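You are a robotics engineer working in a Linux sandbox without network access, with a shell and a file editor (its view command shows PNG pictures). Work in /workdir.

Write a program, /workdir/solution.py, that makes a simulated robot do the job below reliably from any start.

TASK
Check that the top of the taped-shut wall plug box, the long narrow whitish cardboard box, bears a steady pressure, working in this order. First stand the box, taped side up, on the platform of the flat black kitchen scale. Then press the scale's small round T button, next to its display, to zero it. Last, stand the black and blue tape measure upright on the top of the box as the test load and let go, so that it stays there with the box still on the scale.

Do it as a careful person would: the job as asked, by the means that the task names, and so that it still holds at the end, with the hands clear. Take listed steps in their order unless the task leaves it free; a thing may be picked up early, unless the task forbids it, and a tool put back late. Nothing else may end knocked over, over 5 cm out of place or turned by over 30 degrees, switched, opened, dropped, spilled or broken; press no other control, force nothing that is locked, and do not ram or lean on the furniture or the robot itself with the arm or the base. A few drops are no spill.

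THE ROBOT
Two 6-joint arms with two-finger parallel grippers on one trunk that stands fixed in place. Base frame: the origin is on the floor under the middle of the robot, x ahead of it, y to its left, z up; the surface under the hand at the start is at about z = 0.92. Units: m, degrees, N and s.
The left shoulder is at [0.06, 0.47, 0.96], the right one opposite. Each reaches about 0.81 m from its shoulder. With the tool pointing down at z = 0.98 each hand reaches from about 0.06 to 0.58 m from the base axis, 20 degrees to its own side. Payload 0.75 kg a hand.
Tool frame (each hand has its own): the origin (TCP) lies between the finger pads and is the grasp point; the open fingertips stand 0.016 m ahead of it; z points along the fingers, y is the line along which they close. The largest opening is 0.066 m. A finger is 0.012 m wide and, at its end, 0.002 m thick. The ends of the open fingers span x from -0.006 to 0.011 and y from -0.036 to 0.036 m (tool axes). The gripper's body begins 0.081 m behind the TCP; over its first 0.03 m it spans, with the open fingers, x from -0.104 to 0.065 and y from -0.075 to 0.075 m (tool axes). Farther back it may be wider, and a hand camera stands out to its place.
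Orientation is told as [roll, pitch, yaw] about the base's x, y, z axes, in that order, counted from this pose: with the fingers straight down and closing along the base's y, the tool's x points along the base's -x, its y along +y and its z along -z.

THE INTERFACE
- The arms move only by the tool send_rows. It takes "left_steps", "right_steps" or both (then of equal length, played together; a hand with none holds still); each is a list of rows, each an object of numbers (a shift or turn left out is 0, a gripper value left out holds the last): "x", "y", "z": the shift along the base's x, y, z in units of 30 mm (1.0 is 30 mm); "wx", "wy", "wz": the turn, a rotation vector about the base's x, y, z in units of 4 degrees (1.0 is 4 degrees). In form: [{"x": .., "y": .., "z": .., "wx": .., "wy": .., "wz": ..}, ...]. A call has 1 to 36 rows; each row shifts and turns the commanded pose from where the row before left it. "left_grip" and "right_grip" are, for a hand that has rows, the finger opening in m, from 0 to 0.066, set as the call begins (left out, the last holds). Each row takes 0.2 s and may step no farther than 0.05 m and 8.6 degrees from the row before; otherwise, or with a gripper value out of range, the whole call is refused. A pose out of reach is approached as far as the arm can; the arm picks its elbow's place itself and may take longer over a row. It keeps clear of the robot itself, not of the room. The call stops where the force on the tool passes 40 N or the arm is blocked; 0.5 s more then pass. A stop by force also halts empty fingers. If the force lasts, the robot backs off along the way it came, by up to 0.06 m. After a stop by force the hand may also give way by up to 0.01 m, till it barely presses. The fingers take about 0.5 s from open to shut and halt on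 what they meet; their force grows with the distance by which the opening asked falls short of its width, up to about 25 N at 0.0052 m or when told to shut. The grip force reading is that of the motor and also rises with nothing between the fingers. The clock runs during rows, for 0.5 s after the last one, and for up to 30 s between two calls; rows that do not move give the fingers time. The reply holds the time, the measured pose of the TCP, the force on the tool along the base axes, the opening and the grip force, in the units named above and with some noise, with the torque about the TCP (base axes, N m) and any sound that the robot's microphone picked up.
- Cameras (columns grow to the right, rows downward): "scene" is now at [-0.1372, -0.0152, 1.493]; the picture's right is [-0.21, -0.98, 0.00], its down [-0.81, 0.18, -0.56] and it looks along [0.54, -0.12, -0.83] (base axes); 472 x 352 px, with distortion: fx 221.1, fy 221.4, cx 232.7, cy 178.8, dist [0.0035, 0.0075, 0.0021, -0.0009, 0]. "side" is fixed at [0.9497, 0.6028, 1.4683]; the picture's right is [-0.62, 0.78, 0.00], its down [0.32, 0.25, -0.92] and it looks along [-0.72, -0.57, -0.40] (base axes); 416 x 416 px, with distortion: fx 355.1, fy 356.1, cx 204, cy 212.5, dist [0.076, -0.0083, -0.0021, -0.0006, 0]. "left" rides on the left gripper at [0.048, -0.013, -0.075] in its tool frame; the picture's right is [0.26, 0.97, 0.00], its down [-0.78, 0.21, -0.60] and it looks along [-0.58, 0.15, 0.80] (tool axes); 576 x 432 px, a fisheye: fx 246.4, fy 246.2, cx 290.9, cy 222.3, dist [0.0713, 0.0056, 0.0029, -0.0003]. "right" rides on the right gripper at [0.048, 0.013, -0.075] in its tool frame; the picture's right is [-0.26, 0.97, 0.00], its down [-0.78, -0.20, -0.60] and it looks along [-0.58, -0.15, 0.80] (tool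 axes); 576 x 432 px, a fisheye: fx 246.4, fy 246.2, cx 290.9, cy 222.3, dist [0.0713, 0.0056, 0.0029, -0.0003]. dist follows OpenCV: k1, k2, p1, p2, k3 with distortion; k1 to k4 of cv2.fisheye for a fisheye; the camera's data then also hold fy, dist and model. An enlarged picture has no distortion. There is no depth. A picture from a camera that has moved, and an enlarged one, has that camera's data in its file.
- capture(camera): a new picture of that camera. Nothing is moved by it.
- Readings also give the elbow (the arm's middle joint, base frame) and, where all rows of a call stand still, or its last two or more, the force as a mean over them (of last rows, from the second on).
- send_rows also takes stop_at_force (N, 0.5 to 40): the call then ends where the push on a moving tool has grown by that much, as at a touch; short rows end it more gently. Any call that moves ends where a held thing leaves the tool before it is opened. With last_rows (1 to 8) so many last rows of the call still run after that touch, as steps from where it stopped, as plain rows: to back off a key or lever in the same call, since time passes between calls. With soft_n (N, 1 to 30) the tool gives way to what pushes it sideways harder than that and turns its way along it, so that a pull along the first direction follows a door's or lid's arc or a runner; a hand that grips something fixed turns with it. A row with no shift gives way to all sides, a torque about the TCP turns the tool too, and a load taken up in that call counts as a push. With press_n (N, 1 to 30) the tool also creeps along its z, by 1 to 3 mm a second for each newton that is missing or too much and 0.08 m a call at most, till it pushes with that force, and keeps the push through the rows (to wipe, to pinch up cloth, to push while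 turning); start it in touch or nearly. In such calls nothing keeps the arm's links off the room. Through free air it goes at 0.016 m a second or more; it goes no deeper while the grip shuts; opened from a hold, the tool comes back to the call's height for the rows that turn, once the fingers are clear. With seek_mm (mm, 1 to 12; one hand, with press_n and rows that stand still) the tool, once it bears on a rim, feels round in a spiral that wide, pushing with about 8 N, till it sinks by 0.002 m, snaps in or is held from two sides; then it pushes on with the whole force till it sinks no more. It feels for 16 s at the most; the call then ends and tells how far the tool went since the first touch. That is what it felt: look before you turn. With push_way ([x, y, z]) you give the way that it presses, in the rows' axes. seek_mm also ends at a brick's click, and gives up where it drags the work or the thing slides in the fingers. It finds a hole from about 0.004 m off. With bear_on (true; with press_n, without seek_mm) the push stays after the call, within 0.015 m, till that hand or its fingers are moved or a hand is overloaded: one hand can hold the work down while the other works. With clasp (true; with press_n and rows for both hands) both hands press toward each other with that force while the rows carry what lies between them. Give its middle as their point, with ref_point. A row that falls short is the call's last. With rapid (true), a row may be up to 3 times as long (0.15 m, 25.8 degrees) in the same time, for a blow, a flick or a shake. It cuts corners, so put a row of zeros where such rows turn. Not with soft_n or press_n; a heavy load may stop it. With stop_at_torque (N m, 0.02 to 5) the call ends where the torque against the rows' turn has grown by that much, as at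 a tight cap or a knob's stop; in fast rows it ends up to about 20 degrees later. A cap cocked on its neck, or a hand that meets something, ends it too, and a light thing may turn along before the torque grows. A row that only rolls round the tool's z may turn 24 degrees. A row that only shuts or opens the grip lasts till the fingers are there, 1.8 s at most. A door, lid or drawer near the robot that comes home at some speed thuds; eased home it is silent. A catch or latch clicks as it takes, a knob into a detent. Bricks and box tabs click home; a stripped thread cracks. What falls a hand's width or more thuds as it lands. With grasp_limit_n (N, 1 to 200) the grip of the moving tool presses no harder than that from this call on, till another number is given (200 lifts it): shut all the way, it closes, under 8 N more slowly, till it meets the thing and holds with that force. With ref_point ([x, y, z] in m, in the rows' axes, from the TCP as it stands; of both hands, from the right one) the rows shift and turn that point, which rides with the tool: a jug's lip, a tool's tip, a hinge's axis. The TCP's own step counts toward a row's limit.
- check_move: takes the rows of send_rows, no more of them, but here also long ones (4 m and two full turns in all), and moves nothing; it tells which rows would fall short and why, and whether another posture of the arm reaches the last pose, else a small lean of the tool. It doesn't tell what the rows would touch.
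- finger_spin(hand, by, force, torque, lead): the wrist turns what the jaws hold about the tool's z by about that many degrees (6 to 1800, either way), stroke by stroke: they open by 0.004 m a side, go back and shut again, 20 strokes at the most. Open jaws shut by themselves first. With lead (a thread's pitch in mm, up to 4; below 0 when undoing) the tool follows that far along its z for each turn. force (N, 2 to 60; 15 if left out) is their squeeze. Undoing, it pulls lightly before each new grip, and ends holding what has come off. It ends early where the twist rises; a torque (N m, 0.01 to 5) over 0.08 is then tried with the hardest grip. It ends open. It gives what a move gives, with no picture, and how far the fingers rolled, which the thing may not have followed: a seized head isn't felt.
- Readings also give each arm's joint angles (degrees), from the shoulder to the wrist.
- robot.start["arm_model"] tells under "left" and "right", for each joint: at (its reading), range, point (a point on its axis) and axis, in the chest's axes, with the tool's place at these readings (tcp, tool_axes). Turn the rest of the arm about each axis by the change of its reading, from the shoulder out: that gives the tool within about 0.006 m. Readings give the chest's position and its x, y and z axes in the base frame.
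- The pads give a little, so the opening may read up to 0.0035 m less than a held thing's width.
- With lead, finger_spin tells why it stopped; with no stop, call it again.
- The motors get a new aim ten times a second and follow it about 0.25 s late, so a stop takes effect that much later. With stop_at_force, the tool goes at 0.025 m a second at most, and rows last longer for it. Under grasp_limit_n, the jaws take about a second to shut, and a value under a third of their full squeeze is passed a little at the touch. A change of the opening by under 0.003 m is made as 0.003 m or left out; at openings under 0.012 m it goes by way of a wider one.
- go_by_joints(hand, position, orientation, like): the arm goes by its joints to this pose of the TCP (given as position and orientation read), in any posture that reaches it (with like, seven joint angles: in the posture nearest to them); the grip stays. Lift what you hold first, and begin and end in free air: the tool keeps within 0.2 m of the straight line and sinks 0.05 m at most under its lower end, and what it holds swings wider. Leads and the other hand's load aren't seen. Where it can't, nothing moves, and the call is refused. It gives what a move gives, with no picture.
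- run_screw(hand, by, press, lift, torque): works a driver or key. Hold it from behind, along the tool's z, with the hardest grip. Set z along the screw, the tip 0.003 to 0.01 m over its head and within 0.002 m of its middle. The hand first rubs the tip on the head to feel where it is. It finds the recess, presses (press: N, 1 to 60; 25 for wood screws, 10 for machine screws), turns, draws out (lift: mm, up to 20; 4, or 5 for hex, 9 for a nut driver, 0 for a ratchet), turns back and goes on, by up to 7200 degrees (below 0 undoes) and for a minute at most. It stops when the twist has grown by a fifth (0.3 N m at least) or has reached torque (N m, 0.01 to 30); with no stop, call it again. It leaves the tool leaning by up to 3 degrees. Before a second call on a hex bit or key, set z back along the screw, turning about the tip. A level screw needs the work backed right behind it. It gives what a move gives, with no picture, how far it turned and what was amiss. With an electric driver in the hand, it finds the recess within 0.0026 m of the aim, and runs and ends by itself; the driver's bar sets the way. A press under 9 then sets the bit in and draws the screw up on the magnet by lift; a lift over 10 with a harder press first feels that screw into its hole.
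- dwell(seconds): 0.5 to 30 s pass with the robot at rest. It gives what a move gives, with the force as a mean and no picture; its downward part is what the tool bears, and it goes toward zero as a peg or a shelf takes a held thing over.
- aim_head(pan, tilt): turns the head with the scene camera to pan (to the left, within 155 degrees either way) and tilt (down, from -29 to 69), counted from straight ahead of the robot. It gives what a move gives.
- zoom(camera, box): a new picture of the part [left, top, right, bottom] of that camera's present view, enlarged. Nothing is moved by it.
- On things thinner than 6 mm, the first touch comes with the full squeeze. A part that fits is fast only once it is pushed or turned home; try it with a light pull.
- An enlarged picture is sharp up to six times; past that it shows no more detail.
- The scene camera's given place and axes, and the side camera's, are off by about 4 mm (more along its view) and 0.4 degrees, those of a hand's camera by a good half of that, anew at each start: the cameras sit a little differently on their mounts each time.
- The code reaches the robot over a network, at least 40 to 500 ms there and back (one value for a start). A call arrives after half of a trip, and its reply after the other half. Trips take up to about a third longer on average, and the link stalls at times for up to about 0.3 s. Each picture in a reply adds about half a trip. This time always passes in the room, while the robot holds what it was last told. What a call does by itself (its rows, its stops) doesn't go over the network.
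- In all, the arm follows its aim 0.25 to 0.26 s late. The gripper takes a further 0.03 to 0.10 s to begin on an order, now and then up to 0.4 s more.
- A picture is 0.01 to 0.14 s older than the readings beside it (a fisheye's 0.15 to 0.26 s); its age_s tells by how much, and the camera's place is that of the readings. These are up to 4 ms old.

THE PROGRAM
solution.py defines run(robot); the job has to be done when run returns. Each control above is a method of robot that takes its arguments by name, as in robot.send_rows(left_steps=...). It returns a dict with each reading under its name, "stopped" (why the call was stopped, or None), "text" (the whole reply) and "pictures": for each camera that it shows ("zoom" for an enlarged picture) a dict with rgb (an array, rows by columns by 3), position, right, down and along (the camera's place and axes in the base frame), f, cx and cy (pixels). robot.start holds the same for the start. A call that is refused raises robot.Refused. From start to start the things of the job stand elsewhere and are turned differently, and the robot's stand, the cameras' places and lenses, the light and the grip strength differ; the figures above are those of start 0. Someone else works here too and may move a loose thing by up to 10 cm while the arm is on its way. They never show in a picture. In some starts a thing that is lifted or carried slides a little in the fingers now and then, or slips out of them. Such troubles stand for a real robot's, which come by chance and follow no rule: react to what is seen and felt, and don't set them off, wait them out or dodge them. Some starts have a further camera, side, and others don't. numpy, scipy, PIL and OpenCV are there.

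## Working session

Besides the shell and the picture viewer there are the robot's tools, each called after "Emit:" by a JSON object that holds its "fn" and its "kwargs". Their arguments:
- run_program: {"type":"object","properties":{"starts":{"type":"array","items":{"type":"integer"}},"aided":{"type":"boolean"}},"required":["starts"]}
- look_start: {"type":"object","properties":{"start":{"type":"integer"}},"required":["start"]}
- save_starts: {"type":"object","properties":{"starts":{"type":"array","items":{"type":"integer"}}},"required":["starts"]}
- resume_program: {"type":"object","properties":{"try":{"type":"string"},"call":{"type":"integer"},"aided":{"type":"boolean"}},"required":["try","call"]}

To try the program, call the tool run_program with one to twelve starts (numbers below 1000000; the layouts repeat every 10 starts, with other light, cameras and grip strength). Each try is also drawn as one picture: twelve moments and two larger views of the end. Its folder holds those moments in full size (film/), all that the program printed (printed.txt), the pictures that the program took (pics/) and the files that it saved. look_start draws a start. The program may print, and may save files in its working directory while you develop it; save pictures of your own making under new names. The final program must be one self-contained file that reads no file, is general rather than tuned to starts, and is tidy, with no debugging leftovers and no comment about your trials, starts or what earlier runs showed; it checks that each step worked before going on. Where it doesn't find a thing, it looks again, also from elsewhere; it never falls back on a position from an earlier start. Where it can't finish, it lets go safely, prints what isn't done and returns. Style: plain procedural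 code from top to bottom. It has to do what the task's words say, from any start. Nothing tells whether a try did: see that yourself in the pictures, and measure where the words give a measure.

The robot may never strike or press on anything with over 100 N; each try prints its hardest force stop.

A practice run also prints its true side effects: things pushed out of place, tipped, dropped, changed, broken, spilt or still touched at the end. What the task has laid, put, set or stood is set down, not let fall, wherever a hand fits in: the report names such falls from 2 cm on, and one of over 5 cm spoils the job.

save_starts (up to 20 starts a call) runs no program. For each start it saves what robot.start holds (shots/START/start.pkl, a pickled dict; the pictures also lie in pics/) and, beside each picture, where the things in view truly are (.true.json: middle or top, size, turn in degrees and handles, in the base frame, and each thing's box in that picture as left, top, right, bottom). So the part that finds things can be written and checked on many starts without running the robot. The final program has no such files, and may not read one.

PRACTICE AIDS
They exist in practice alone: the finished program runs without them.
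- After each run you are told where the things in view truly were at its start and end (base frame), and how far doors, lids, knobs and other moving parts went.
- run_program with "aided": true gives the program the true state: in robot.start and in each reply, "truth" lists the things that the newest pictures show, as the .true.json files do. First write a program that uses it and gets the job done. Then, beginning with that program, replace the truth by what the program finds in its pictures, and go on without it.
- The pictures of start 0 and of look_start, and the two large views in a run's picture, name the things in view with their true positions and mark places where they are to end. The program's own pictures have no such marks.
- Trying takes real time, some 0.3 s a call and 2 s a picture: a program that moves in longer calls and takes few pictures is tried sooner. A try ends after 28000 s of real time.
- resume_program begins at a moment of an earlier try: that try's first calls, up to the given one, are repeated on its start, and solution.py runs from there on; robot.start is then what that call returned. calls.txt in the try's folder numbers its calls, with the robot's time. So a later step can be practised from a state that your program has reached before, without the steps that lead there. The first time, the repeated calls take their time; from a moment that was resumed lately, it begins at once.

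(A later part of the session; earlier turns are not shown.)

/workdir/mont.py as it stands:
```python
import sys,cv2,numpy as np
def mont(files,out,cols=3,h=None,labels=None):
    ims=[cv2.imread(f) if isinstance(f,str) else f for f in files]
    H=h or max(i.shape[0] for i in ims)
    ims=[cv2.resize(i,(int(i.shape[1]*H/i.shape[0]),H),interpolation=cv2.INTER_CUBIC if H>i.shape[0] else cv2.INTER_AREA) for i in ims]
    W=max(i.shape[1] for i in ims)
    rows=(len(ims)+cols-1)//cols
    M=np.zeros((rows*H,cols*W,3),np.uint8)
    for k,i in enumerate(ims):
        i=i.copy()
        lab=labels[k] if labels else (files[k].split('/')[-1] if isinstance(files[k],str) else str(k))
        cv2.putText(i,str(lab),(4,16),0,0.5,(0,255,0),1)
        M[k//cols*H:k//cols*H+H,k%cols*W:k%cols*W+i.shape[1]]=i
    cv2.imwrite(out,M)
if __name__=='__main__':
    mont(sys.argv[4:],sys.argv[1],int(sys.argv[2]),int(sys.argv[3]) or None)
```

```bash
cd /workdir; head -31 runs/003_start0/printed.txt; python3 mont.py v/a.png 2 480 runs/003_start0/pics/*zoom.png
```

```text
hold t 1.4 err mm [-0.2 -0.2 -1.8] deg [ 0.1  0.4 -0. ] dq [ 0.1  0.2  0.3 -0.1 -0.   0.1] q [  0. -19.  91.  -0. 109.   0.] F [-1.2, -1.1, -1.7] None
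go t 3.6 err mm [-3.3  1.5 -3.6] deg [0.3 0.5 0.3] dq [ 0.2 -0.4  1.   0.  -0.   0.4] q [ 36. -12.  96.   0.  96.   1.] F [-9.6, 7.2, -7.0] None
hold t 4.8 err mm [-3.2  1.  -3.4] deg [0.3 0.5 0.2] dq [ 0.3 -0.3  0.9  0.  -0.   0.4] q [ 36. -12.  96.   0.  96.   1.] F [-8.6, 6.7, -6.7] None
hold t 7.4 err mm [-2.8  0.6 -3. ] deg [0.3 0.4 0.2] dq [ 0.3 -0.3  0.8  0.  -0.1  0.4] q [ 36. -12.  96.   0.  96.   1.] F [-7.7, 5.0, -4.1] None
+y2 t 8.3 err mm [-2.1 -0.8 -3. ] deg [ 0.2  0.3 -0. ] dq [ 0.4 -0.   0.6  0.  -0.1  0.4] q [ 35. -12.  96.   0.  96.   0.] F [-6.6, 2.6, -5.6] None
+y2 t 9.1 err mm [-1.1 -1.6 -2.9] deg [ 0.2  0.3 -0. ] dq [ 0.4  0.2  0.3  0.  -0.1  0.4] q [ 35. -12.  96.   0.  96.   0.] F [-2.0, -0.3, -1.5] None
+y2 t 9.9 err mm [-0.2 -1.8 -2.9] deg [ 0.2  0.3 -0.1] dq [ 0.4  0.4  0.1  0.  -0.1  0.3] q [ 35. -12.  96.   0.  96.  -0.] F [1.3, -2.8, 1.7] None
+y2 t 10.7 err mm [ 0.7 -2.1 -2.8] deg [ 0.3  0.4 -0.1] dq [ 0.3  0.6 -0.1  0.  -0.1  0.2] q [ 34. -12.  96.   0.  96.  -1.] F [4.9, -3.9, 2.8] None
+y2 t 11.6 err mm [ 1.3 -3.  -3.4] deg [ 0.4  0.6 -0.1] dq [ 0.3  0.8 -0.1  0.  -0.1  0.3] q [ 34. -12.  96.   0.  96.  -1.] F [8.3, -7.1, 4.7] None
+y2 t 12.4 err mm [ 1.5 -2.6 -5. ] deg [ 0.5  0.7 -0. ] dq [ 0.3  1.   0.   0.  -0.1  0.3] q [ 34. -12.  97.   0.  96.  -1.] F [9.2, -7.4, 6.6] None
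-y2 t 13.2 err mm [ 1.4 -0.5 -5.1] deg [0.6 0.8 0. ] dq [ 0.   0.8  0.2  0.  -0.1 -0. ] q [ 34. -12.  97.   0.  96.  -1.] F [5.8, -3.7, 3.0] None
-y2 t 14.0 err mm [ 0.4 -0.1 -5. ] deg [ 0.6  0.8 -0.1] dq [-0.   0.6  0.4  0.  -0.1 -0.1] q [ 34. -12.  97.   0.  96.  -1.] F [4.1, -1.7, 2.4] None
-y2 t 14.8 err mm [-0.4  0.9 -4.9] deg [ 0.5  0.7 -0.1] dq [-0.1  0.4  0.6  0.  -0.  -0.2] q [ 34. -12.  97.   0.  96.  -1.] F [-2.2, 3.4, -4.1] None
-y2 t 15.6 err mm [-1.2  1.6 -5. ] deg [ 0.5  0.7 -0.1] dq [-0.2  0.2  0.8  0.  -0.  -0.2] q [ 34. -12.  97.   0.  96.  -1.] F [-5.4, 5.3, -7.7] None
-y2 t 16.4 err mm [-1.8  2.3 -4.6] deg [ 0.5  0.7 -0.1] dq [-0.1 -0.   0.9  0.  -0.  -0.1] q [ 35. -12.  97.   0.  96.  -0.] F [-6.0, 5.8, -8.3] None
-y2 t 17.2 err mm [-1.7  2.4 -2.5] deg [ 0.3  0.4 -0. ] dq [-0.1 -0.3  0.7  0.  -0.  -0.2] q [ 35. -12.  96.   0.  96.   0.] F [-8.3, 6.3, -9.2] None
+z3 t 18.0 err mm [-1.8  1.5 -3.4] deg [ 0.2  0.2 -0.1] dq [-0.  -0.3  1.   0.  -0.3 -0.1] q [ 35. -12.  96.   0.  97.   0.] F [-8.0, 7.2, -10.2] None
+z3 t 18.9 err mm [-2.3  1.9 -3.5] deg [ 0.2  0.2 -0.1] dq [-0.  -0.4  1.   0.  -0.3 -0.1] q [ 35. -12.  95.   0.  97.   0.] F [-8.7, 6.9, -10.5] None
+z3 t 19.6 err mm [-2.2  1.6 -2.8] deg [ 0.1  0.2 -0. ] dq [-0.  -0.5  1.   0.  -0.3 -0.1] q [ 35. -12.  94.   0.  98.   0.] F [-10.6, 6.3, -9.3] None
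+z3 t 20.5 err mm [-2.3  1.8 -2.7] deg [ 0.1  0.2 -0. ] dq [-0.  -0.5  1.1  0.  -0.3 -0.1] q [ 35. -12.  94.   0.  98.   0.] F [-9.4, 6.8, -9.2] None
+z3 t 21.3 err mm [-2.2  2.1 -2.9] deg [ 0.2  0.2 -0. ] dq [-0.  -0.4  1.   0.  -0.2 -0.1] q [ 35. -12.  93.   0.  99.   0.] F [-8.9, 7.2, -9.7] None
+z3 t 22.1 err mm [-2.1  1.6 -3. ] deg [ 0.1  0.2 -0. ] dq [-0.  -0.4  1.   0.  -0.3 -0.1] q [ 35. -12.  92.   0. 100.   0.] F [-9.7, 7.5, -10.9] None
-z3 t 22.9 err mm [-1.9  1.4  0.1] deg [ 0.1  0.2 -0.1] dq [-0.  -0.3  0.3  0.   0.2 -0.1] q [ 35. -12.  92.   0. 100.   0.] F [-0.2, 1.5, 3.3] None
-z3 t 23.7 err mm [-0.8  0.7  0.9] deg [-0.1 -0.1 -0.1] dq [-0.  -0.3  0.1  0.   0.2 -0.1] q [ 35. -12.  93.   0.  99.   0.] F [2.2, -1.1, 7.6] None
-z3 t 24.5 err mm [-1.2  0.7 -0.2] deg [ 0.1  0.1 -0.1] dq [-0.  -0.2  0.2  0.   0.1 -0.1] q [ 35. -12.  94.   0.  98.   0.] F [3.3, -2.8, 7.3] None
-z3 t 25.4 err mm [-0.8  0.6  0.7] deg [ 0.1  0.2 -0.1] dq [-0.  -0.1 -0.1  0.   0.3 -0.1] q [ 35. -12.  94.   0.  98.   0.] F [3.4, -1.1, 7.8] None
-z3 t 26.2 err mm [-0.7  0.2 -0.6] deg [ 0.1  0.2 -0.1] dq [-0.  -0.   0.1  0.   0.1 -0.1] q [ 35. -12.  95.   0.  97.   0.] F [3.2, -2.3, 6.9] None
-z3 t 27.0 err mm [0.  0.2 0.1] deg [ 0.1  0.2 -0.1] dq [-0.   0.  -0.1  0.   0.2 -0.1] q [ 35. -12.  95.   0.  97.   0.] F [3.6, -0.9, 6.6] None
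-z3 t 27.8 err mm [-0.2 -0.2  0.3] deg [ 0.1  0.2 -0.1] dq [-0.   0.1 -0.2  0.   0.2 -0.1] q [ 35. -12.  96.   0.  96.   0.] F [2.9, -2.4, 7.5] None
-z3 t 28.6 err mm [ 0.1 -0.2 -0.7] deg [ 0.1  0.2 -0.1] dq [-0.   0.2 -0.   0.   0.1 -0.1] q [ 35. -12.  97.   0.  96.   0.] F [4.2, -3.8, 7.8] None
tilt t 31.0 err mm [ 0.9 -0.5 -9.7] deg [1.1 1.6 0.2] dq [ 0.1  1.3 -0.  -0.2  0.6  0.4] q [ 35. -24. 122.  -0.  39.   0.] F [10.8, -8.1, 5.8] None
```

View /workdir/v/a.png

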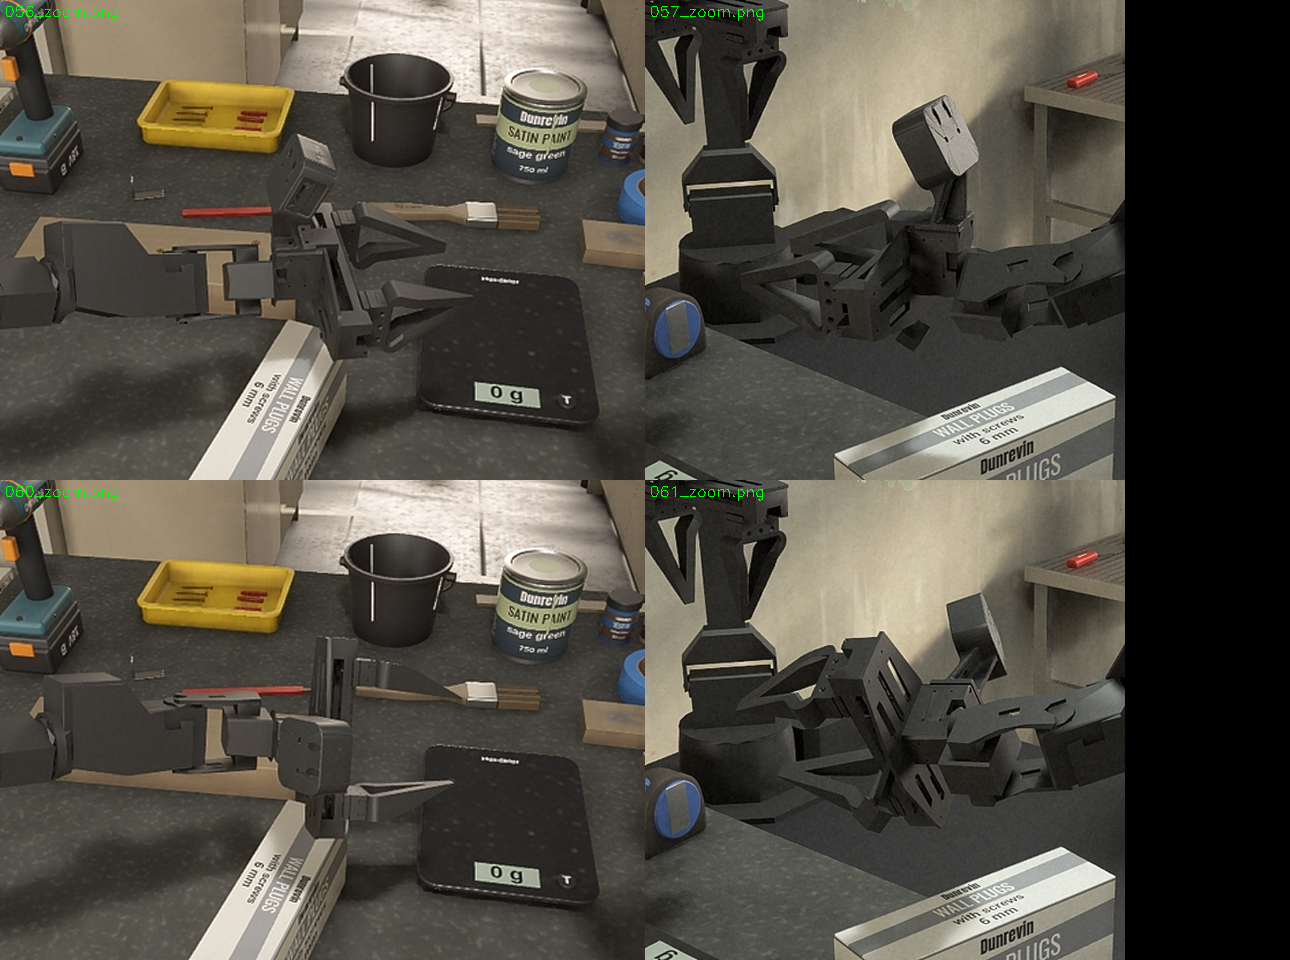

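```bash
cd /workdir
mkdir -p src; cat > src/arm.py <<'E'
import cv2
import numpy as np
from scipy import ndimage
from scipy.optimize import least_squares
from scipy.spatial.transform import Rotation

UP = np.array([0.0, 0.0, 1.0])
DOWN = np.diag([-1.0, 1.0, -1.0])
SIDE = {"left": 1.0, "right": -1.0}
UPPER_ARM, FOREARM, HAND = 0.3059, 0.300, 0.200
state = {}


def turn(axis, degrees):
    return Rotation.from_euler(axis, degrees, degrees=True).as_matrix()


def spin(vector):
    return cv2.Rodrigues(np.asarray(vector, float))[0]


def spin_of(R):
    return Rotation.from_matrix(R).as_rotvec()


def wrap(degrees, period=360.0):
    return (degrees + period / 2) % period - period / 2


def heading(degrees):
    return np.array([np.cos(np.radians(degrees)), np.sin(np.radians(degrees)), 0.0])


def tool_axes(azimuth, tilt):
    return turn("z", azimuth) @ turn("y", -tilt) @ DOWN


def shoulder(hand):
    return np.array([0.06, 0.47 * SIDE[hand], 0.96])


FOREARM_TO_TOOL = np.array([[0.0, 0.0, 1.0], [0.0, 1.0, 0.0], [-1.0, 0.0, 0.0]])


def joints_for(hand, p, R):
    w = p - HAND * R[:, 2] - shoulder(hand)
    d = np.linalg.norm(w)
    swing, rise = np.arctan2(w[1], w[0]), np.arcsin(w[2] / d)
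    a = np.arccos(np.clip((d * d + UPPER_ARM ** 2 - FOREARM ** 2) / (2 * d * UPPER_ARM), -1, 1))
    b = np.arccos(np.clip((d * d + FOREARM ** 2 - UPPER_ARM ** 2) / (2 * d * FOREARM), -1, 1))
    M = (spin([0, 0, swing]) @ spin([0, b - rise, 0])).T @ R @ FOREARM_TO_TOOL.T
    wrist = [np.arctan2(M[1, 0], -M[2, 0]), np.arccos(np.clip(M[0, 0], -1, 1)), np.arctan2(M[0, 1], M[0, 2])]
    return np.degrees([swing, rise + a, rise - b] + wrist), d


def pose_for(hand, q):
    swing, upper, fore, roll, bend, twist = np.radians(q)
    Z = spin([0, 0, swing])
    F = Z @ spin([0, -fore, 0])
    R = F @ spin([roll, 0, 0]) @ spin([0, bend, 0]) @ spin([twist, 0, 0]) @ FOREARM_TO_TOOL
    elbow = shoulder(hand) + UPPER_ARM * Z @ [np.cos(upper), 0, np.sin(upper)]
    return elbow + FOREARM * F[:, 0] + HAND * R[:, 2], R


def read_pose(hand):
    reply = state["reply"]
    R = Rotation.from_euler("xyz", reply[hand + "_orientation"], degrees=True).as_matrix() @ DOWN
    return np.array(reply[hand + "_position"], float), R


def play(robot, hand, poses, **options):
    for first in range(0, len(poses), 36):
        rows = []
        for p, R in poses[first:first + 36]:
            p0, R0 = state[hand]
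            step = np.r_[(p - p0) / 0.03, np.degrees(spin_of(R @ R0.T)) / 4]
            rows.append(dict(zip(("x", "y", "z", "wx", "wy", "wz"), step.tolist())))
            state[hand] = (p, R)
        state["reply"] = robot.send_rows(**{hand + "_steps": rows}, **options)
        if state["reply"]["stopped"]:
            print("STOP", state["reply"]["stopped"])
            state[hand] = read_pose(hand)
            return False
    return True


def eased(length):
    n = int(np.ceil(1.5 * length))
    t = np.arange(1, n + 1) / max(n, 1)
    return t * t * (3 - 2 * t) if n > 2 else t if n else np.ones(1)


def line(start, end, step=0.03):
    (p0, R0), (p1, R1) = start, end
    w = spin_of(R1 @ R0.T)
    length = max(np.linalg.norm(p1 - p0) / step, np.degrees(np.linalg.norm(w)) / (200 * step))
    return [(p0 + t * (p1 - p0), spin(t * w) @ R0) for t in eased(length)]


def swing(hand, start, end):
    q0, q1 = joints_for(hand, *start)[0], joints_for(hand, *end)[0]
    fine = [pose_for(hand, q0 + t * (q1 - q0)) for t in np.linspace(0, 1, 21)]
    rate = max(max(np.linalg.norm(b[0] - a[0]) / 0.04, np.degrees(np.linalg.norm(spin_of(b[1] @ a[1].T))) / 8)
               for a, b in zip(fine, fine[1:]))
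    return [pose_for(hand, q0 + t * (q1 - q0)) for t in eased(max(20 * rate, np.abs(q1 - q0).max() / 12))]


def settle(robot, hand, p, R, tolerance=0.002, tries=4):
    for _ in range(tries):
        now, axes = read_pose(hand)
        if np.linalg.norm(p - now) < tolerance:
            break
        p0, R0 = state[hand]
        play(robot, hand, line(state[hand], (p0 + p - now, R @ axes.T @ R0), 0.015))


def project(pic, X):
    d = np.asarray(X, float) - pic["position"]
    x, y, z = d @ pic["right"], d @ pic["down"], d @ pic["along"]
    k = pic.get("dist")
    if pic.get("model") == "fisheye":
        r = np.hypot(x, y) + 1e-12
        t = np.arctan2(r, z)
        s = t * (1 + t * t * (k[0] + t * t * (k[1] + t * t * (k[2] + t * t * k[3])))) / r
        x, y = x * s, y * s
    else:
        z = np.maximum(z, 1e-3)
        x, y = x / z, y / z
        if k is not None:
            r = x * x + y * y
            s = 1 + r * (k[0] + r * (k[1] + r * k[4]))
            x, y = x * s + 2 * k[2] * x * y + k[3] * (r + 2 * x * x), y * s + k[2] * (r + 2 * y * y) + 2 * k[3] * x * y
    return np.stack([pic["cx"] + pic["f"] * x, pic["cy"] + pic.get("fy", pic["f"]) * y], axis=-1)
E
cat > src/exp2.py <<'E'

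import pickle
def run(robot):
    s=robot.start; state['reply']=s; log=[]
    th={t['name']:t for t in s['truth']}
    for h in SIDE: state[h]=read_pose(h)
    def keep(tag,r,hand=None):
        pic=list(r['pictures'].values())[0]
        log.append(dict(tag=tag,pic=pic,reply={k:v for k,v in state['reply'].items() if k not in('pictures','arm_model')},truth=r.get('truth'),cmd={h:state[h] for h in SIDE}))
        return pic
    def park(h):
        p,R=state[h]
        if p[2]<1.14: play(robot,h,line(state[h],(np.r_[p[:2],1.14],R)))
        play(robot,h,swing(h,state[h],(np.array([0.27,0.52*SIDE[h],1.18]),tool_axes(10*SIDE[h],10))),**{h+'_grip':0.066})
    for h in SIDE: park(h)
    robot.aim_head(pan=0,tilt=45)
    sc=keep('scene',robot.capture(camera='scene'))
    def zoom(tag,X,rad):
        u,v=project(sc,X); h=rad*sc['f']/np.linalg.norm(X-sc['position'])
        return keep(tag,robot.zoom(camera='scene',box=[int(u-h*1.34),int(v-h),int(u+h*1.34),int(v+h)]))
    B,T,S=[np.array(th[n]['centre']) for n in ('wall plug box','tape measure','kitchen scale')]
    zoom('zbox',B,0.15); zoom('ztape',T,0.09); zoom('zscale',S,0.14)
    def hover(h,p,R,tag):
        play(robot,h,line(state[h],(state[h][0]+p-read_pose(h)[0],R),0.02)); settle(robot,h,p,R,0.003,2)
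        play(robot,h,[state[h]]*2)
        keep(tag,robot.capture(camera=h))
    def near(h,X,yaw):
        d=X-shoulder(h); rad=np.degrees(np.arctan2(d[1],d[0])); return rad+wrap(yaw-rad,180)
    az=near('left',B,th['wall plug box']['yaw']); R=tool_axes(az,45); P=B-0.04*heading(az)
    play(robot,'left',swing('left',state['left'],(P+UP*0.17,R)))
    for dz in (0.16,0.11,0.085): hover('left',P+UP*dz,R,'hbox')
    zoom('zboxhand',B+UP*0.03,0.16)
    park('left')
    az=near('right',T,th['tape measure']['yaw']); R=tool_axes(az,40)
    play(robot,'right',swing('right',state['right'],(T+UP*0.15-0.05*heading(az),R)))
    for dz,b in ((0.12,0.06),(0.06,0.06),(0.04,0.03)): hover('right',T+UP*dz-b*heading(az),R,'htape')
    play(robot,'right',line(state['right'],(T+UP*0.15,R)))
    K=S+[-0.086,-0.055,0.012]; az=near('right',K,40); R=tool_axes(az,30)
    play(robot,'right',swing('right',state['right'],(K+UP*0.13-0.03*heading(az),R)),right_grip=0.0)
    for dz in (0.08,0.04): hover('right',K+UP*dz,R,'hbutton')
    zoom('zbuttonhand',K+UP*0.02,0.09)
    park('right')
    pickle.dump(dict(log=log,truth=th),open('data.pkl','wb'))
E
cat src/arm.py src/exp2.py > solution.py; python3 - <<'E'
import pickle,numpy as np
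exec(open('/workdir/src/arm.py').read())
for s in (0,3,5):
    st=pickle.load(open(f'/workdir/shots/{s}/start.pkl','rb')); state['reply']=st
    for h in SIDE:
        p,R=read_pose(h); q,d=joints_for(h,p,R); a,b=pose_for(h,q)
        print(np.round(q,1),st[h+'_joint angles'],np.abs(a-p).max()<1e-9,np.abs(b-R).max()<1e-9)
E
```

```text
[-1.000e-01  9.810e+01  1.850e+01  1.000e-01  1.089e+02 -1.000e-01] [0.1, -19.3, 0.0, 90.9, -0.1, 108.9, 0.0] True True
[ 48.9  80.6  19.   -0.  109.5  48.9] [48.9, -1.8, 0.0, 72.8, 0.0, 109.5, 48.8] True True
[-60.1  58.3  27.4   0.  118.1 -60.1] [60.1, 20.4, 0.0, 42.4, 0.0, 117.9, 60.0] True True
[6.030e+01 5.550e+01 2.910e+01 1.000e-01 1.199e+02 6.020e+01] [60.3, 23.2, 0.0, 37.7, 0.0, 119.8, 60.2] True True
[-4.890e+01  7.840e+01  2.520e+01  1.000e-01  1.158e+02 -4.870e+01] [48.9, 0.4, 0.0, 64.4, 0.0, 115.8, 48.8] True True
[ 0.000e+00  9.810e+01  1.850e+01  1.000e-01  1.089e+02 -1.000e-01] [0.1, -19.3, 0.0, 90.8, 0.1, 108.9, -0.1] True True
```

Emit:
{"fn": "run_program", "kwargs": {"starts": [1,6], "aided": true}}

```text
start 1: the program ran to its end; ended at 66 s after 48 calls; force stops 0; side effects: none; picture: runs/004_start1/film.png
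truly, at the start (base frame, m): wall plug box middle [0.379, 0.318, 0.965], turned -15.0 degrees; kitchen scale pan top [0.548, 0.0, 0.938], turned -90.0 degrees; kitchen scale tare button middle [0.444, -0.055, 0.939], slid to -0.0 (shut 0.0, open 0.002); tape measure middle [0.419, -0.259, 0.953], turned 104.0 degrees; right batten screw middle [0.584, 0.27, 0.975], slid to 0.0 (shut 0.0, open 0.022); kitchen scale middle [0.53, 0.0, 0.929], turned -90.0 degrees; screw batten middle [0.58, 0.38, 0.942], turned -88.0 degrees
truly, at the end (base frame, m): wall plug box middle [0.379, 0.318, 0.965], turned -15.0 degrees; kitchen scale pan top [0.548, 0.0, 0.938], turned -90.0 degrees; kitchen scale tare button middle [0.444, -0.055, 0.939], slid to -0.0 (shut 0.0, open 0.002); tape measure middle [0.419, -0.259, 0.953], turned 104.0 degrees; sanding block middle [0.55, -0.57, 0.936], turned -5.0 degrees; screw batten middle [0.58, 0.38, 0.942], turned -88.0 degrees; microwave power dial middle [0.577, -0.84, 1.114], turned to 180.0 degrees (shut 0.0, open 180.0)
truly, parts that move: kitchen scale tare button slides from 0 (shut) to 2 (open) mm: -0 at the start, -0 to -0 on the way, -0 at the end; right batten screw slides from 0 (shut) to 22 (open) mm: 0 at the start, 0 to 0 on the way, 0 at the end; microwave power dial turns from 0 (shut) to 180 (open) degrees: 180 at the start, 180 to 180 on the way, 180 at the end; left batten screw slides from 0 (shut) to 22 (open) mm: 0 at the start, 0 to 0 on the way, 0 at the end; middle batten screw slides from 0 (shut) to 22 (open) mm: 22 at the start, 22 to 22 on the way, 22 at the end

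start 6: the program ran to its end; ended at 69 s after 47 calls; force stops 0; side effects: none; picture: runs/004_start6/film.png
truly, at the start (base frame, m): wall plug box middle [0.496, 0.339, 0.965], turned -96.0 degrees; kitchen scale pan top [0.598, 0.05, 0.938], turned -90.0 degrees; kitchen scale tare button middle [0.494, -0.005, 0.939], slid to -0.0 (shut 0.0, open 0.002); tape measure middle [0.415, -0.211, 0.953], turned -7.0 degrees; sanding block middle [0.6, -0.52, 0.936], turned -5.0 degrees; kitchen scale middle [0.58, 0.05, 0.929], turned -90.0 degrees; right batten screw middle [0.634, 0.32, 0.975], slid to 0.0 (shut 0.0, open 0.022)
truly, at the end (base frame, m): wall plug box middle [0.496, 0.339, 0.965], turned -96.0 degrees; kitchen scale pan top [0.598, 0.05, 0.938], turned -90.0 degrees; kitchen scale tare button middle [0.494, -0.005, 0.939], slid to -0.0 (shut 0.0, open 0.002); tape measure middle [0.415, -0.211, 0.953], turned -7.0 degrees; sanding block middle [0.6, -0.52, 0.936], turned -5.0 degrees; left batten screw middle [0.626, 0.54, 0.975], slid to 0.0 (shut 0.0, open 0.022); microwave power dial middle [0.627, -0.79, 1.114], turned to 180.0 degrees (shut 0.0, open 180.0); screw batten middle [0.63, 0.43, 0.942], turned -88.0 degrees
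truly, parts that move: kitchen scale tare button slides from 0 (shut) to 2 (open) mm: -0 at the start, -0 to -0 on the way, -0 at the end; right batten screw slides from 0 (shut) to 22 (open) mm: 0 at the start, 0 to 0 on the way, 0 at the end; left batten screw slides from 0 (shut) to 22 (open) mm: 0 at the start, 0 to 0 on the way, 0 at the end; microwave power dial turns from 0 (shut) to 180 (open) degrees: 180 at the start, 180 to 180 on the way, 180 at the end; middle batten screw slides from 0 (shut) to 22 (open) mm: 22 at the start, 22 to 22 on the way, 22 at the end; driver bit turns from 0 (shut) to 360 (open) degrees: 0 at the start, 0 to 0 on the way, 0 at the end; cordless screwdriver trigger slides from 0 (shut) to 8 (open) mm: -0 at the start, -0 to -0 on the way, -0 at the end
```

```bash
cd /workdir; ls runs/004_start1; python3 - <<'E'
import pickle
from mont import mont
d=pickle.load(open('runs/004_start1/data.pkl','rb'))
mont([l['pic']['rgb'][:,:,::-1] for l in d['log'][1:]],'v/a.png',4,330,[l['tag'] for l in d['log'][1:]])
E
```

```text
calls.txt
data.pkl
film
film.png
pics
printed.txt
solution.py
```

View /workdir/v/a.png

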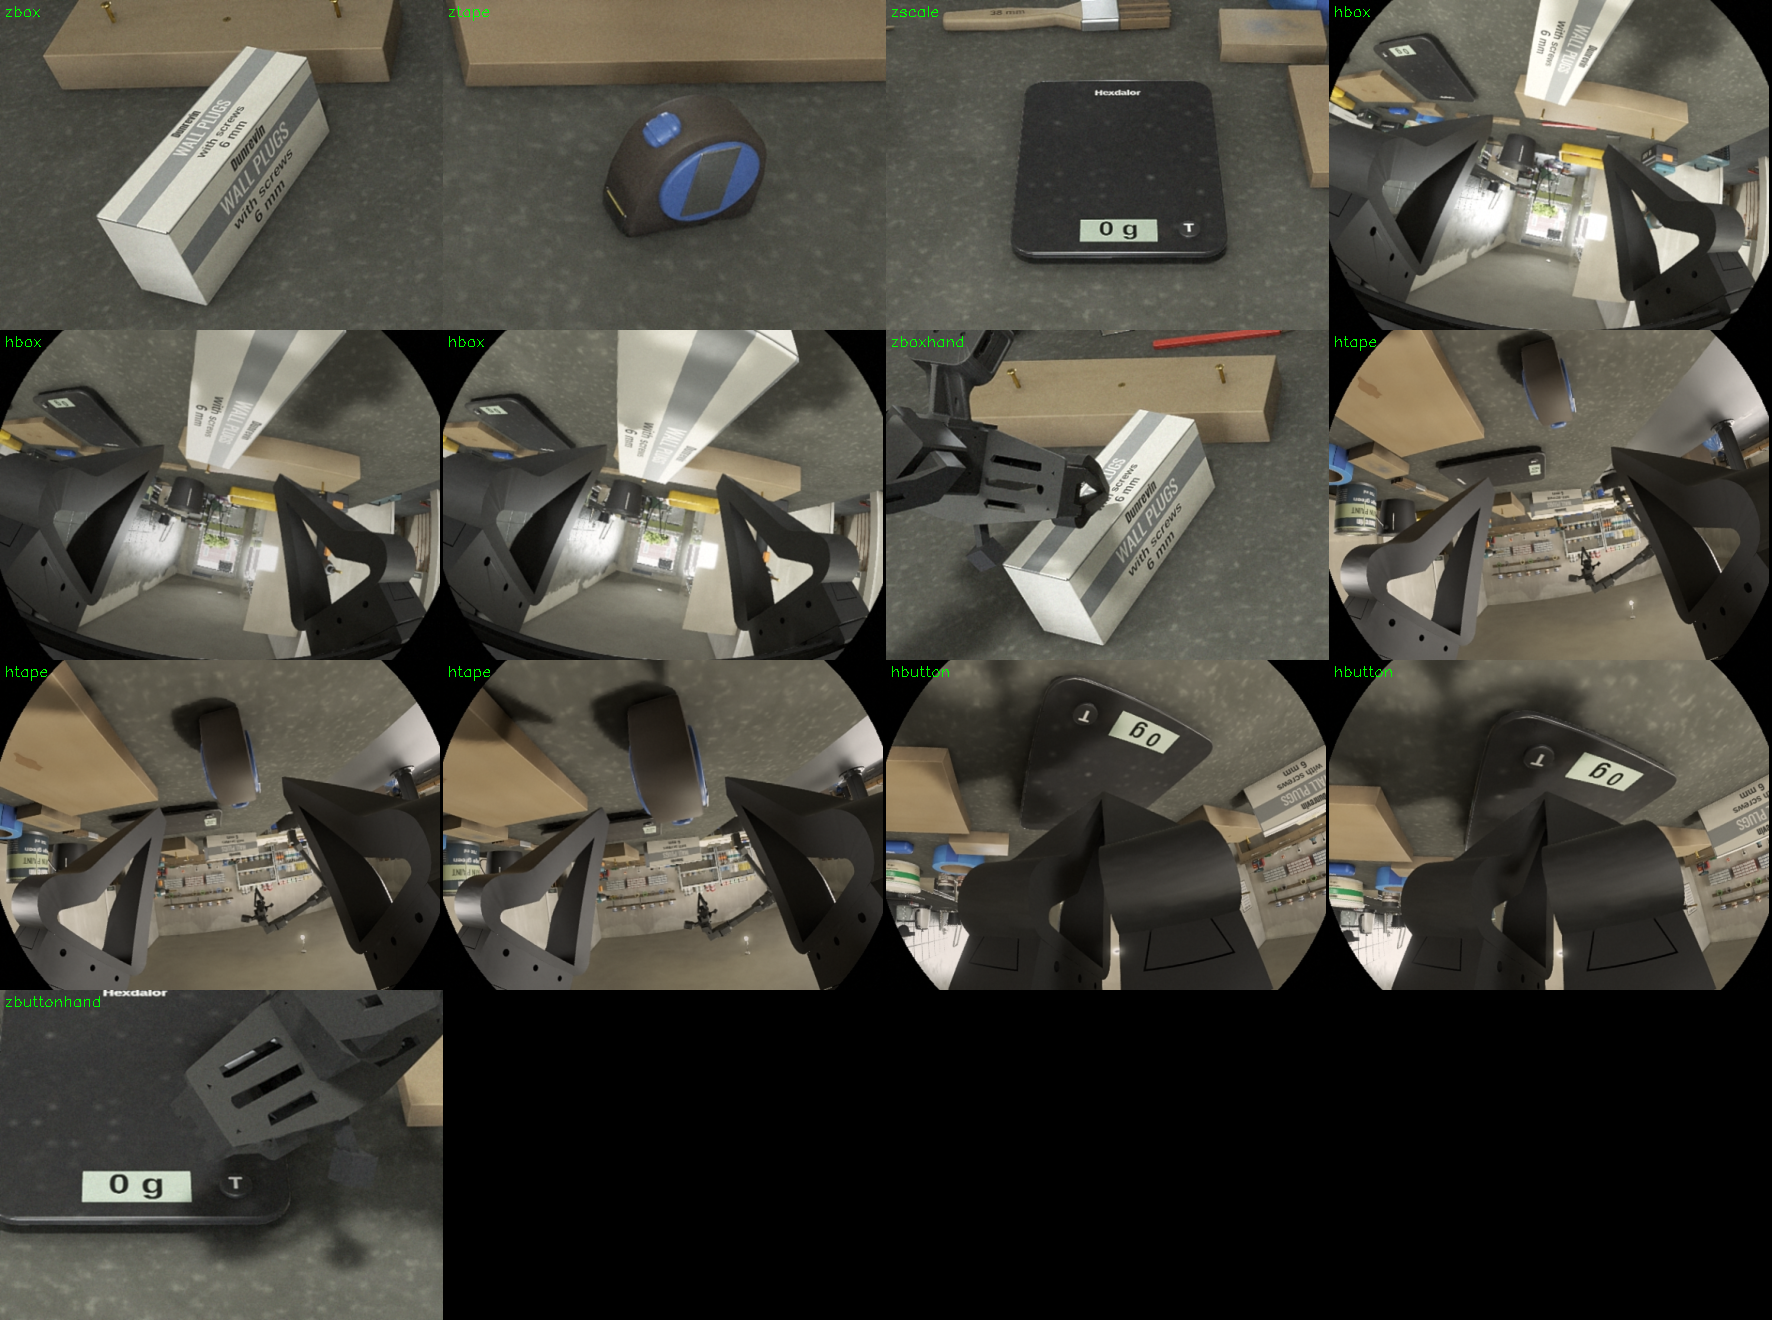

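Emit:
{"fn": "run_program", "kwargs": {"starts": [10,12,13,14,15,17,18,19], "aided": true}}

```text
start 10: the program ran to its end; ended at 58 s after 46 calls; force stops 0; side effects: none; picture: runs/005_start10/film.png
truly, at the start (base frame, m): wall plug box middle [0.335, 0.104, 0.965], turned 167.0 degrees; kitchen scale pan top [0.548, -0.1, 0.938], turned -90.0 degrees; kitchen scale tare button middle [0.444, -0.155, 0.939], slid to -0.0 (shut 0.0, open 0.002); tape measure middle [0.3, -0.288, 0.953], turned 4.0 degrees; left batten screw middle [0.576, 0.39, 0.975], slid to 0.0 (shut 0.0, open 0.022); kitchen scale middle [0.53, -0.1, 0.929], turned -90.0 degrees; screw batten middle [0.58, 0.28, 0.942], turned -88.0 degrees; driver bit middle [0.715, 0.51, 1.134], turned to 0.0 degrees (shut 0.0, open 360.0)
truly, at the end (base frame, m): wall plug box middle [0.335, 0.104, 0.965], turned 167.0 degrees; kitchen scale pan top [0.548, -0.1, 0.938], turned -90.0 degrees; kitchen scale tare button middle [0.444, -0.155, 0.939], slid to -0.0 (shut 0.0, open 0.002); tape measure middle [0.3, -0.288, 0.953], turned 4.0 degrees; left batten screw middle [0.576, 0.39, 0.975], slid to 0.0 (shut 0.0, open 0.022); sanding block middle [0.55, -0.67, 0.936], turned -5.0 degrees; dented board middle [0.59, -0.42, 0.929], turned -89.0 degrees; driver bit middle [0.715, 0.51, 1.134], turned to 0.0 degrees (shut 0.0, open 360.0)
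truly, parts that move: kitchen scale tare button slides from 0 (shut) to 2 (open) mm: -0 at the start, -0 to -0 on the way, -0 at the end; left batten screw slides from 0 (shut) to 22 (open) mm: 0 at the start, 0 to 0 on the way, 0 at the end; driver bit turns from 0 (shut) to 360 (open) degrees: 0 at the start, 0 to 0 on the way, 0 at the end; right batten screw slides from 0 (shut) to 22 (open) mm: 0 at the start, 0 to 0 on the way, 0 at the end; middle batten screw slides from 0 (shut) to 22 (open) mm: 22 at the start, 22 to 22 on the way, 22 at the end

start 12: the program ran to its end; ended at 65 s after 48 calls; force stops 0; side effects: none; picture: runs/005_start12/film.png
truly, at the start (base frame, m): wall plug box middle [0.324, 0.254, 0.965], turned 26.0 degrees; kitchen scale pan top [0.548, 0.0, 0.938], turned -90.0 degrees; kitchen scale tare button middle [0.444, -0.055, 0.939], slid to -0.0 (shut 0.0, open 0.002); tape measure middle [0.352, -0.126, 0.953], turned 39.0 degrees; sanding block middle [0.55, -0.57, 0.936], turned -5.0 degrees; right batten screw middle [0.584, 0.27, 0.975], slid to 0.0 (shut 0.0, open 0.022); kitchen scale middle [0.53, 0.0, 0.929], turned -90.0 degrees; dented board middle [0.59, -0.32, 0.929], turned -89.0 degrees; screw batten middle [0.58, 0.38, 0.942], turned -88.0 degrees
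truly, at the end (base frame, m): wall plug box middle [0.324, 0.254, 0.965], turned 26.0 degrees; kitchen scale pan top [0.548, 0.0, 0.938], turned -90.0 degrees; kitchen scale tare button middle [0.444, -0.055, 0.939], slid to -0.0 (shut 0.0, open 0.002); tape measure middle [0.352, -0.126, 0.953], turned 39.0 degrees; sanding block middle [0.55, -0.57, 0.936], turned -5.0 degrees; screw batten middle [0.58, 0.38, 0.942], turned -88.0 degrees; microwave power dial middle [0.577, -0.84, 1.114], turned to 180.0 degrees (shut 0.0, open 180.0); dented board middle [0.59, -0.32, 0.929], turned -89.0 degrees
truly, parts that move: kitchen scale tare button slides from 0 (shut) to 2 (open) mm: -0 at the start, -0 to -0 on the way, -0 at the end; right batten screw slides from 0 (shut) to 22 (open) mm: 0 at the start, 0 to 0 on the way, 0 at the end; microwave power dial turns from 0 (shut) to 180 (open) degrees: 180 at the start, 180 to 180 on the way, 180 at the end; left batten screw slides from 0 (shut) to 22 (open) mm: 0 at the start, 0 to 0 on the way, 0 at the end

start 13: the program ran to its end; ended at 65 s after 45 calls; force stops 0; side effects: none; picture: runs/005_start13/film.png
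truly, at the start (base frame, m): wall plug box middle [0.449, 0.148, 0.965], turned -5.0 degrees; kitchen scale pan top [0.548, 0.0, 0.938], turned -90.0 degrees; kitchen scale tare button middle [0.444, -0.055, 0.939], slid to -0.0 (shut 0.0, open 0.002); tape measure middle [0.325, -0.235, 0.953], turned -38.0 degrees; kitchen scale middle [0.53, 0.0, 0.929], turned -90.0 degrees; right batten screw middle [0.584, 0.27, 0.975], slid to 0.0 (shut 0.0, open 0.022)
truly, at the end (base frame, m): wall plug box middle [0.449, 0.148, 0.965], turned -5.0 degrees; kitchen scale pan top [0.548, 0.0, 0.938], turned -90.0 degrees; kitchen scale tare button middle [0.444, -0.055, 0.939], slid to -0.0 (shut 0.0, open 0.002); tape measure middle [0.325, -0.235, 0.953], turned -38.0 degrees; left batten screw middle [0.576, 0.49, 0.975], slid to 0.0 (shut 0.0, open 0.022); sanding block middle [0.55, -0.57, 0.936], turned -5.0 degrees; screw batten middle [0.58, 0.38, 0.942], turned -88.0 degrees; microwave power dial middle [0.577, -0.84, 1.114], turned to 180.0 degrees (shut 0.0, open 180.0)
truly, parts that move: kitchen scale tare button slides from 0 (shut) to 2 (open) mm: -0 at the start, -0 to -0 on the way, -0 at the end; right batten screw slides from 0 (shut) to 22 (open) mm: 0 at the start, 0 to 0 on the way, 0 at the end; left batten screw slides from 0 (shut) to 22 (open) mm: 0 at the start, 0 to 0 on the way, 0 at the end; microwave power dial turns from 0 (shut) to 180 (open) degrees: 180 at the start, 180 to 180 on the way, 180 at the end; middle batten screw slides from 0 (shut) to 22 (open) mm: 22 at the start, 22 to 22 on the way, 22 at the end

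start 14: the program ran to its end; ended at 56 s after 43 calls; force stops 0; side effects: none; picture: runs/005_start14/film.png
truly, at the start (base frame, m): wall plug box middle [0.301, 0.195, 0.965], turned -56.0 degrees; kitchen scale pan top [0.548, 0.0, 0.938], turned -90.0 degrees; kitchen scale tare button middle [0.444, -0.055, 0.939], slid to -0.0 (shut 0.0, open 0.002); tape measure middle [0.307, -0.214, 0.953], turned 178.0 degrees; right batten screw middle [0.584, 0.27, 0.975], slid to 0.0 (shut 0.0, open 0.022); kitchen scale middle [0.53, 0.0, 0.929], turned -90.0 degrees; screw batten middle [0.58, 0.38, 0.942], turned -88.0 degrees; dented board middle [0.59, -0.32, 0.929], turned -89.0 degrees
truly, at the end (base frame, m): wall plug box middle [0.301, 0.195, 0.965], turned -56.0 degrees; kitchen scale pan top [0.548, 0.0, 0.938], turned -90.0 degrees; kitchen scale tare button middle [0.444, -0.055, 0.939], slid to -0.0 (shut 0.0, open 0.002); tape measure middle [0.307, -0.214, 0.953], turned 178.0 degrees; sanding block middle [0.55, -0.57, 0.936], turned -5.0 degrees; middle batten screw middle [0.58, 0.38, 0.953], slid to 0.022 (shut 0.0, open 0.022); screw batten middle [0.58, 0.38, 0.942], turned -88.0 degrees
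truly, parts that move: kitchen scale tare button slides from 0 (shut) to 2 (open) mm: -0 at the start, -0 to -0 on the way, -0 at the end; right batten screw slides from 0 (shut) to 22 (open) mm: 0 at the start, 0 to 0 on the way, 0 at the end; microwave power dial turns from 0 (shut) to 180 (open) degrees: 180 at the start, 180 to 180 on the way, 180 at the end; middle batten screw slides from 0 (shut) to 22 (open) mm: 22 at the start, 22 to 22 on the way, 22 at the end; left batten screw slides from 0 (shut) to 22 (open) mm: 0 at the start, 0 to 0 on the way, 0 at the end

start 15: the program ran to its end; ended at 79 s after 48 calls; force stops 0; side effects: none; picture: runs/005_start15/film.png
truly, at the start (base frame, m): wall plug box middle [0.295, 0.211, 0.965], turned -118.0 degrees; kitchen scale pan top [0.548, 0.1, 0.938], turned -90.0 degrees; kitchen scale tare button middle [0.444, 0.045, 0.939], slid to -0.0 (shut 0.0, open 0.002); tape measure middle [0.332, -0.11, 0.953], turned 178.0 degrees; kitchen scale middle [0.53, 0.1, 0.929], turned -90.0 degrees; sanding block middle [0.55, -0.47, 0.936], turned -5.0 degrees; right batten screw middle [0.584, 0.37, 0.975], slid to 0.0 (shut 0.0, open 0.022); microwave timer dial middle [0.577, -0.74, 1.017], turned to -0.0 degrees (shut 0.0, open 300.0); decorator sponge middle [0.65, -0.55, 0.94]; dented board middle [0.59, -0.22, 0.929], turned -89.0 degrees
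truly, at the end (base frame, m): wall plug box middle [0.346, 0.131, 0.965], turned -115.0 degrees; kitchen scale pan top [0.548, 0.1, 0.938], turned -90.0 degrees; kitchen scale tare button middle [0.444, 0.045, 0.939], slid to -0.0 (shut 0.0, open 0.002); tape measure middle [0.332, -0.11, 0.953], turned 178.0 degrees; sanding block middle [0.55, -0.47, 0.936], turned -5.0 degrees; microwave power dial middle [0.577, -0.74, 1.114], turned to 180.0 degrees (shut 0.0, open 180.0); microwave timer dial middle [0.577, -0.74, 1.017], turned to -0.0 degrees (shut 0.0, open 300.0); screw batten middle [0.58, 0.48, 0.942], turned -88.0 degrees; right batten screw middle [0.584, 0.37, 0.975], slid to 0.0 (shut 0.0, open 0.022); decorator sponge middle [0.65, -0.55, 0.94]
truly, parts that move: kitchen scale tare button slides from 0 (shut) to 2 (open) mm: -0 at the start, -0 to -0 on the way, -0 at the end; right batten screw slides from 0 (shut) to 22 (open) mm: 0 at the start, 0 to 0 on the way, 0 at the end; microwave timer dial turns from 0 (shut) to 300 (open) degrees: -0 at the start, -0 to -0 on the way, -0 at the end; left batten screw slides from 0 (shut) to 22 (open) mm: 0 at the start, 0 to 0 on the way, 0 at the end; microwave power dial turns from 0 (shut) to 180 (open) degrees: 180 at the start, 180 to 180 on the way, 180 at the end

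start 17: the program ran to its end; ended at 64 s after 44 calls; force stops 0; side effects: none; picture: runs/005_start17/film.png
truly, at the start (base frame, m): wall plug box middle [0.333, 0.248, 0.965], turned 109.0 degrees; kitchen scale pan top [0.548, 0.0, 0.938], turned -90.0 degrees; kitchen scale tare button middle [0.444, -0.055, 0.939], slid to -0.0 (shut 0.0, open 0.002); tape measure middle [0.434, -0.291, 0.953], turned -55.0 degrees; right batten screw middle [0.584, 0.27, 0.975], slid to 0.0 (shut 0.0, open 0.022); kitchen scale middle [0.53, 0.0, 0.929], turned -90.0 degrees; middle batten screw middle [0.58, 0.38, 0.953], slid to 0.022 (shut 0.0, open 0.022); screw batten middle [0.58, 0.38, 0.942], turned -88.0 degrees
truly, at the end (base frame, m): wall plug box middle [0.333, 0.248, 0.965], turned 109.0 degrees; kitchen scale pan top [0.548, 0.0, 0.938], turned -90.0 degrees; kitchen scale tare button middle [0.444, -0.055, 0.939], slid to -0.0 (shut 0.0, open 0.002); tape measure middle [0.434, -0.291, 0.953], turned -55.0 degrees; sanding block middle [0.55, -0.57, 0.936], turned -5.0 degrees; middle batten screw middle [0.58, 0.38, 0.953], slid to 0.022 (shut 0.0, open 0.022); screw batten middle [0.58, 0.38, 0.942], turned -88.0 degrees; microwave power dial middle [0.577, -0.84, 1.114], turned to 180.0 degrees (shut 0.0, open 180.0)
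truly, parts that move: kitchen scale tare button slides from 0 (shut) to 2 (open) mm: -0 at the start, -0 to -0 on the way, -0 at the end; right batten screw slides from 0 (shut) to 22 (open) mm: 0 at the start, 0 to 0 on the way, 0 at the end; middle batten screw slides from 0 (shut) to 22 (open) mm: 22 at the start, 22 to 22 on the way, 22 at the end; microwave power dial turns from 0 (shut) to 180 (open) degrees: 180 at the start, 180 to 180 on the way, 180 at the end; left batten screw slides from 0 (shut) to 22 (open) mm: 0 at the start, 0 to 0 on the way, 0 at the end

start 18: the program ran to its end; ended at 64 s after 47 calls; force stops 0; side effects: none; picture: runs/005_start18/film.png
truly, at the start (base frame, m): wall plug box middle [0.377, 0.143, 0.965], turned -178.0 degrees; kitchen scale pan top [0.548, -0.1, 0.938], turned -90.0 degrees; kitchen scale tare button middle [0.444, -0.155, 0.939], slid to -0.0 (shut 0.0, open 0.002); tape measure middle [0.439, -0.293, 0.953], turned -122.0 degrees; kitchen scale middle [0.53, -0.1, 0.929], turned -90.0 degrees; left batten screw middle [0.576, 0.39, 0.975], slid to 0.0 (shut 0.0, open 0.022); screw batten middle [0.58, 0.28, 0.942], turned -88.0 degrees; driver bit middle [0.715, 0.51, 1.134], turned to 0.0 degrees (shut 0.0, open 360.0); dented board middle [0.59, -0.42, 0.929], turned -89.0 degrees; right batten screw middle [0.584, 0.17, 0.975], slid to 0.0 (shut 0.0, open 0.022)
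truly, at the end (base frame, m): wall plug box middle [0.377, 0.143, 0.965], turned -178.0 degrees; kitchen scale pan top [0.548, -0.1, 0.938], turned -90.0 degrees; kitchen scale tare button middle [0.444, -0.155, 0.939], slid to -0.0 (shut 0.0, open 0.002); tape measure middle [0.439, -0.293, 0.953], turned -122.0 degrees; left batten screw middle [0.576, 0.39, 0.975], slid to 0.0 (shut 0.0, open 0.022); sanding block middle [0.55, -0.67, 0.936], turned -5.0 degrees; dented board middle [0.59, -0.42, 0.929], turned -89.0 degrees; driver bit middle [0.715, 0.51, 1.134], turned to 0.0 degrees (shut 0.0, open 360.0)
truly, parts that move: kitchen scale tare button slides from 0 (shut) to 2 (open) mm: -0 at the start, -0 to -0 on the way, -0 at the end; left batten screw slides from 0 (shut) to 22 (open) mm: 0 at the start, 0 to 0 on the way, 0 at the end; driver bit turns from 0 (shut) to 360 (open) degrees: 0 at the start, 0 to 0 on the way, 0 at the end; right batten screw slides from 0 (shut) to 22 (open) mm: 0 at the start, 0 to 0 on the way, 0 at the end; middle batten screw slides from 0 (shut) to 22 (open) mm: 22 at the start, 22 to 22 on the way, 22 at the end

start 19: the program ran to its end; ended at 69 s after 43 calls; force stops 0; side effects: none; picture: runs/005_start19/film.png
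truly, at the start (base frame, m): wall plug box middle [0.303, 0.226, 0.965], turned -109.0 degrees; kitchen scale pan top [0.548, 0.0, 0.938], turned -90.0 degrees; kitchen scale tare button middle [0.444, -0.055, 0.939], slid to -0.0 (shut 0.0, open 0.002); tape measure middle [0.358, -0.282, 0.953], turned -40.0 degrees; kitchen scale middle [0.53, 0.0, 0.929], turned -90.0 degrees
truly, at the end (base frame, m): wall plug box middle [0.303, 0.226, 0.965], turned -109.0 degrees; kitchen scale pan top [0.548, 0.0, 0.938], turned -90.0 degrees; kitchen scale tare button middle [0.444, -0.055, 0.939], slid to -0.0 (shut 0.0, open 0.002); tape measure middle [0.358, -0.282, 0.953], turned -40.0 degrees; sanding block middle [0.55, -0.57, 0.936], turned -5.0 degrees; screw batten middle [0.58, 0.38, 0.942], turned -88.0 degrees; microwave power dial middle [0.577, -0.84, 1.114], turned to 180.0 degrees (shut 0.0, open 180.0)
truly, parts that move: kitchen scale tare button slides from 0 (shut) to 2 (open) mm: -0 at the start, -0 to -0 on the way, -0 at the end; left batten screw slides from 0 (shut) to 22 (open) mm: 0 at the start, 0 to 0 on the way, 0 at the end; microwave power dial turns from 0 (shut) to 180 (open) degrees: 180 at the start, 180 to 180 on the way, 180 at the end; right batten screw slides from 0 (shut) to 22 (open) mm: 0 at the start, 0 to 0 on the way, 0 at the end
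```

```bash
cd /workdir
cat > ds.py <<'E'
import pickle,glob,numpy as np,cv2
from mont import mont
np.set_printoptions(suppress=True,linewidth=200,precision=4)
D={int(f.split('start')[1].split('/')[0]):pickle.load(open(f,'rb')) for f in sorted(glob.glob('/workdir/runs/00[45]_start*/data.pkl'))}
def items(tag):
    for s,d in D.items():
        for l in d['log']:
            if l['tag']==tag:
                th=dict(d['truth']); th.update({t['name']:t for t in l['truth'] or []})
                yield s,l,th
E
python3 - <<'E'
from ds import *
ims=[];lab=[]
for s,l,th in items('ztape'):
    im=l['pic']['rgb'][:,:,::-1]; ims.append(im[70:290,126:346]); lab.append(f"{s} {th['tape measure']['yaw']}")
mont(ims,'v/a.png',5,350,lab)
E
```

```text
(no output)
```

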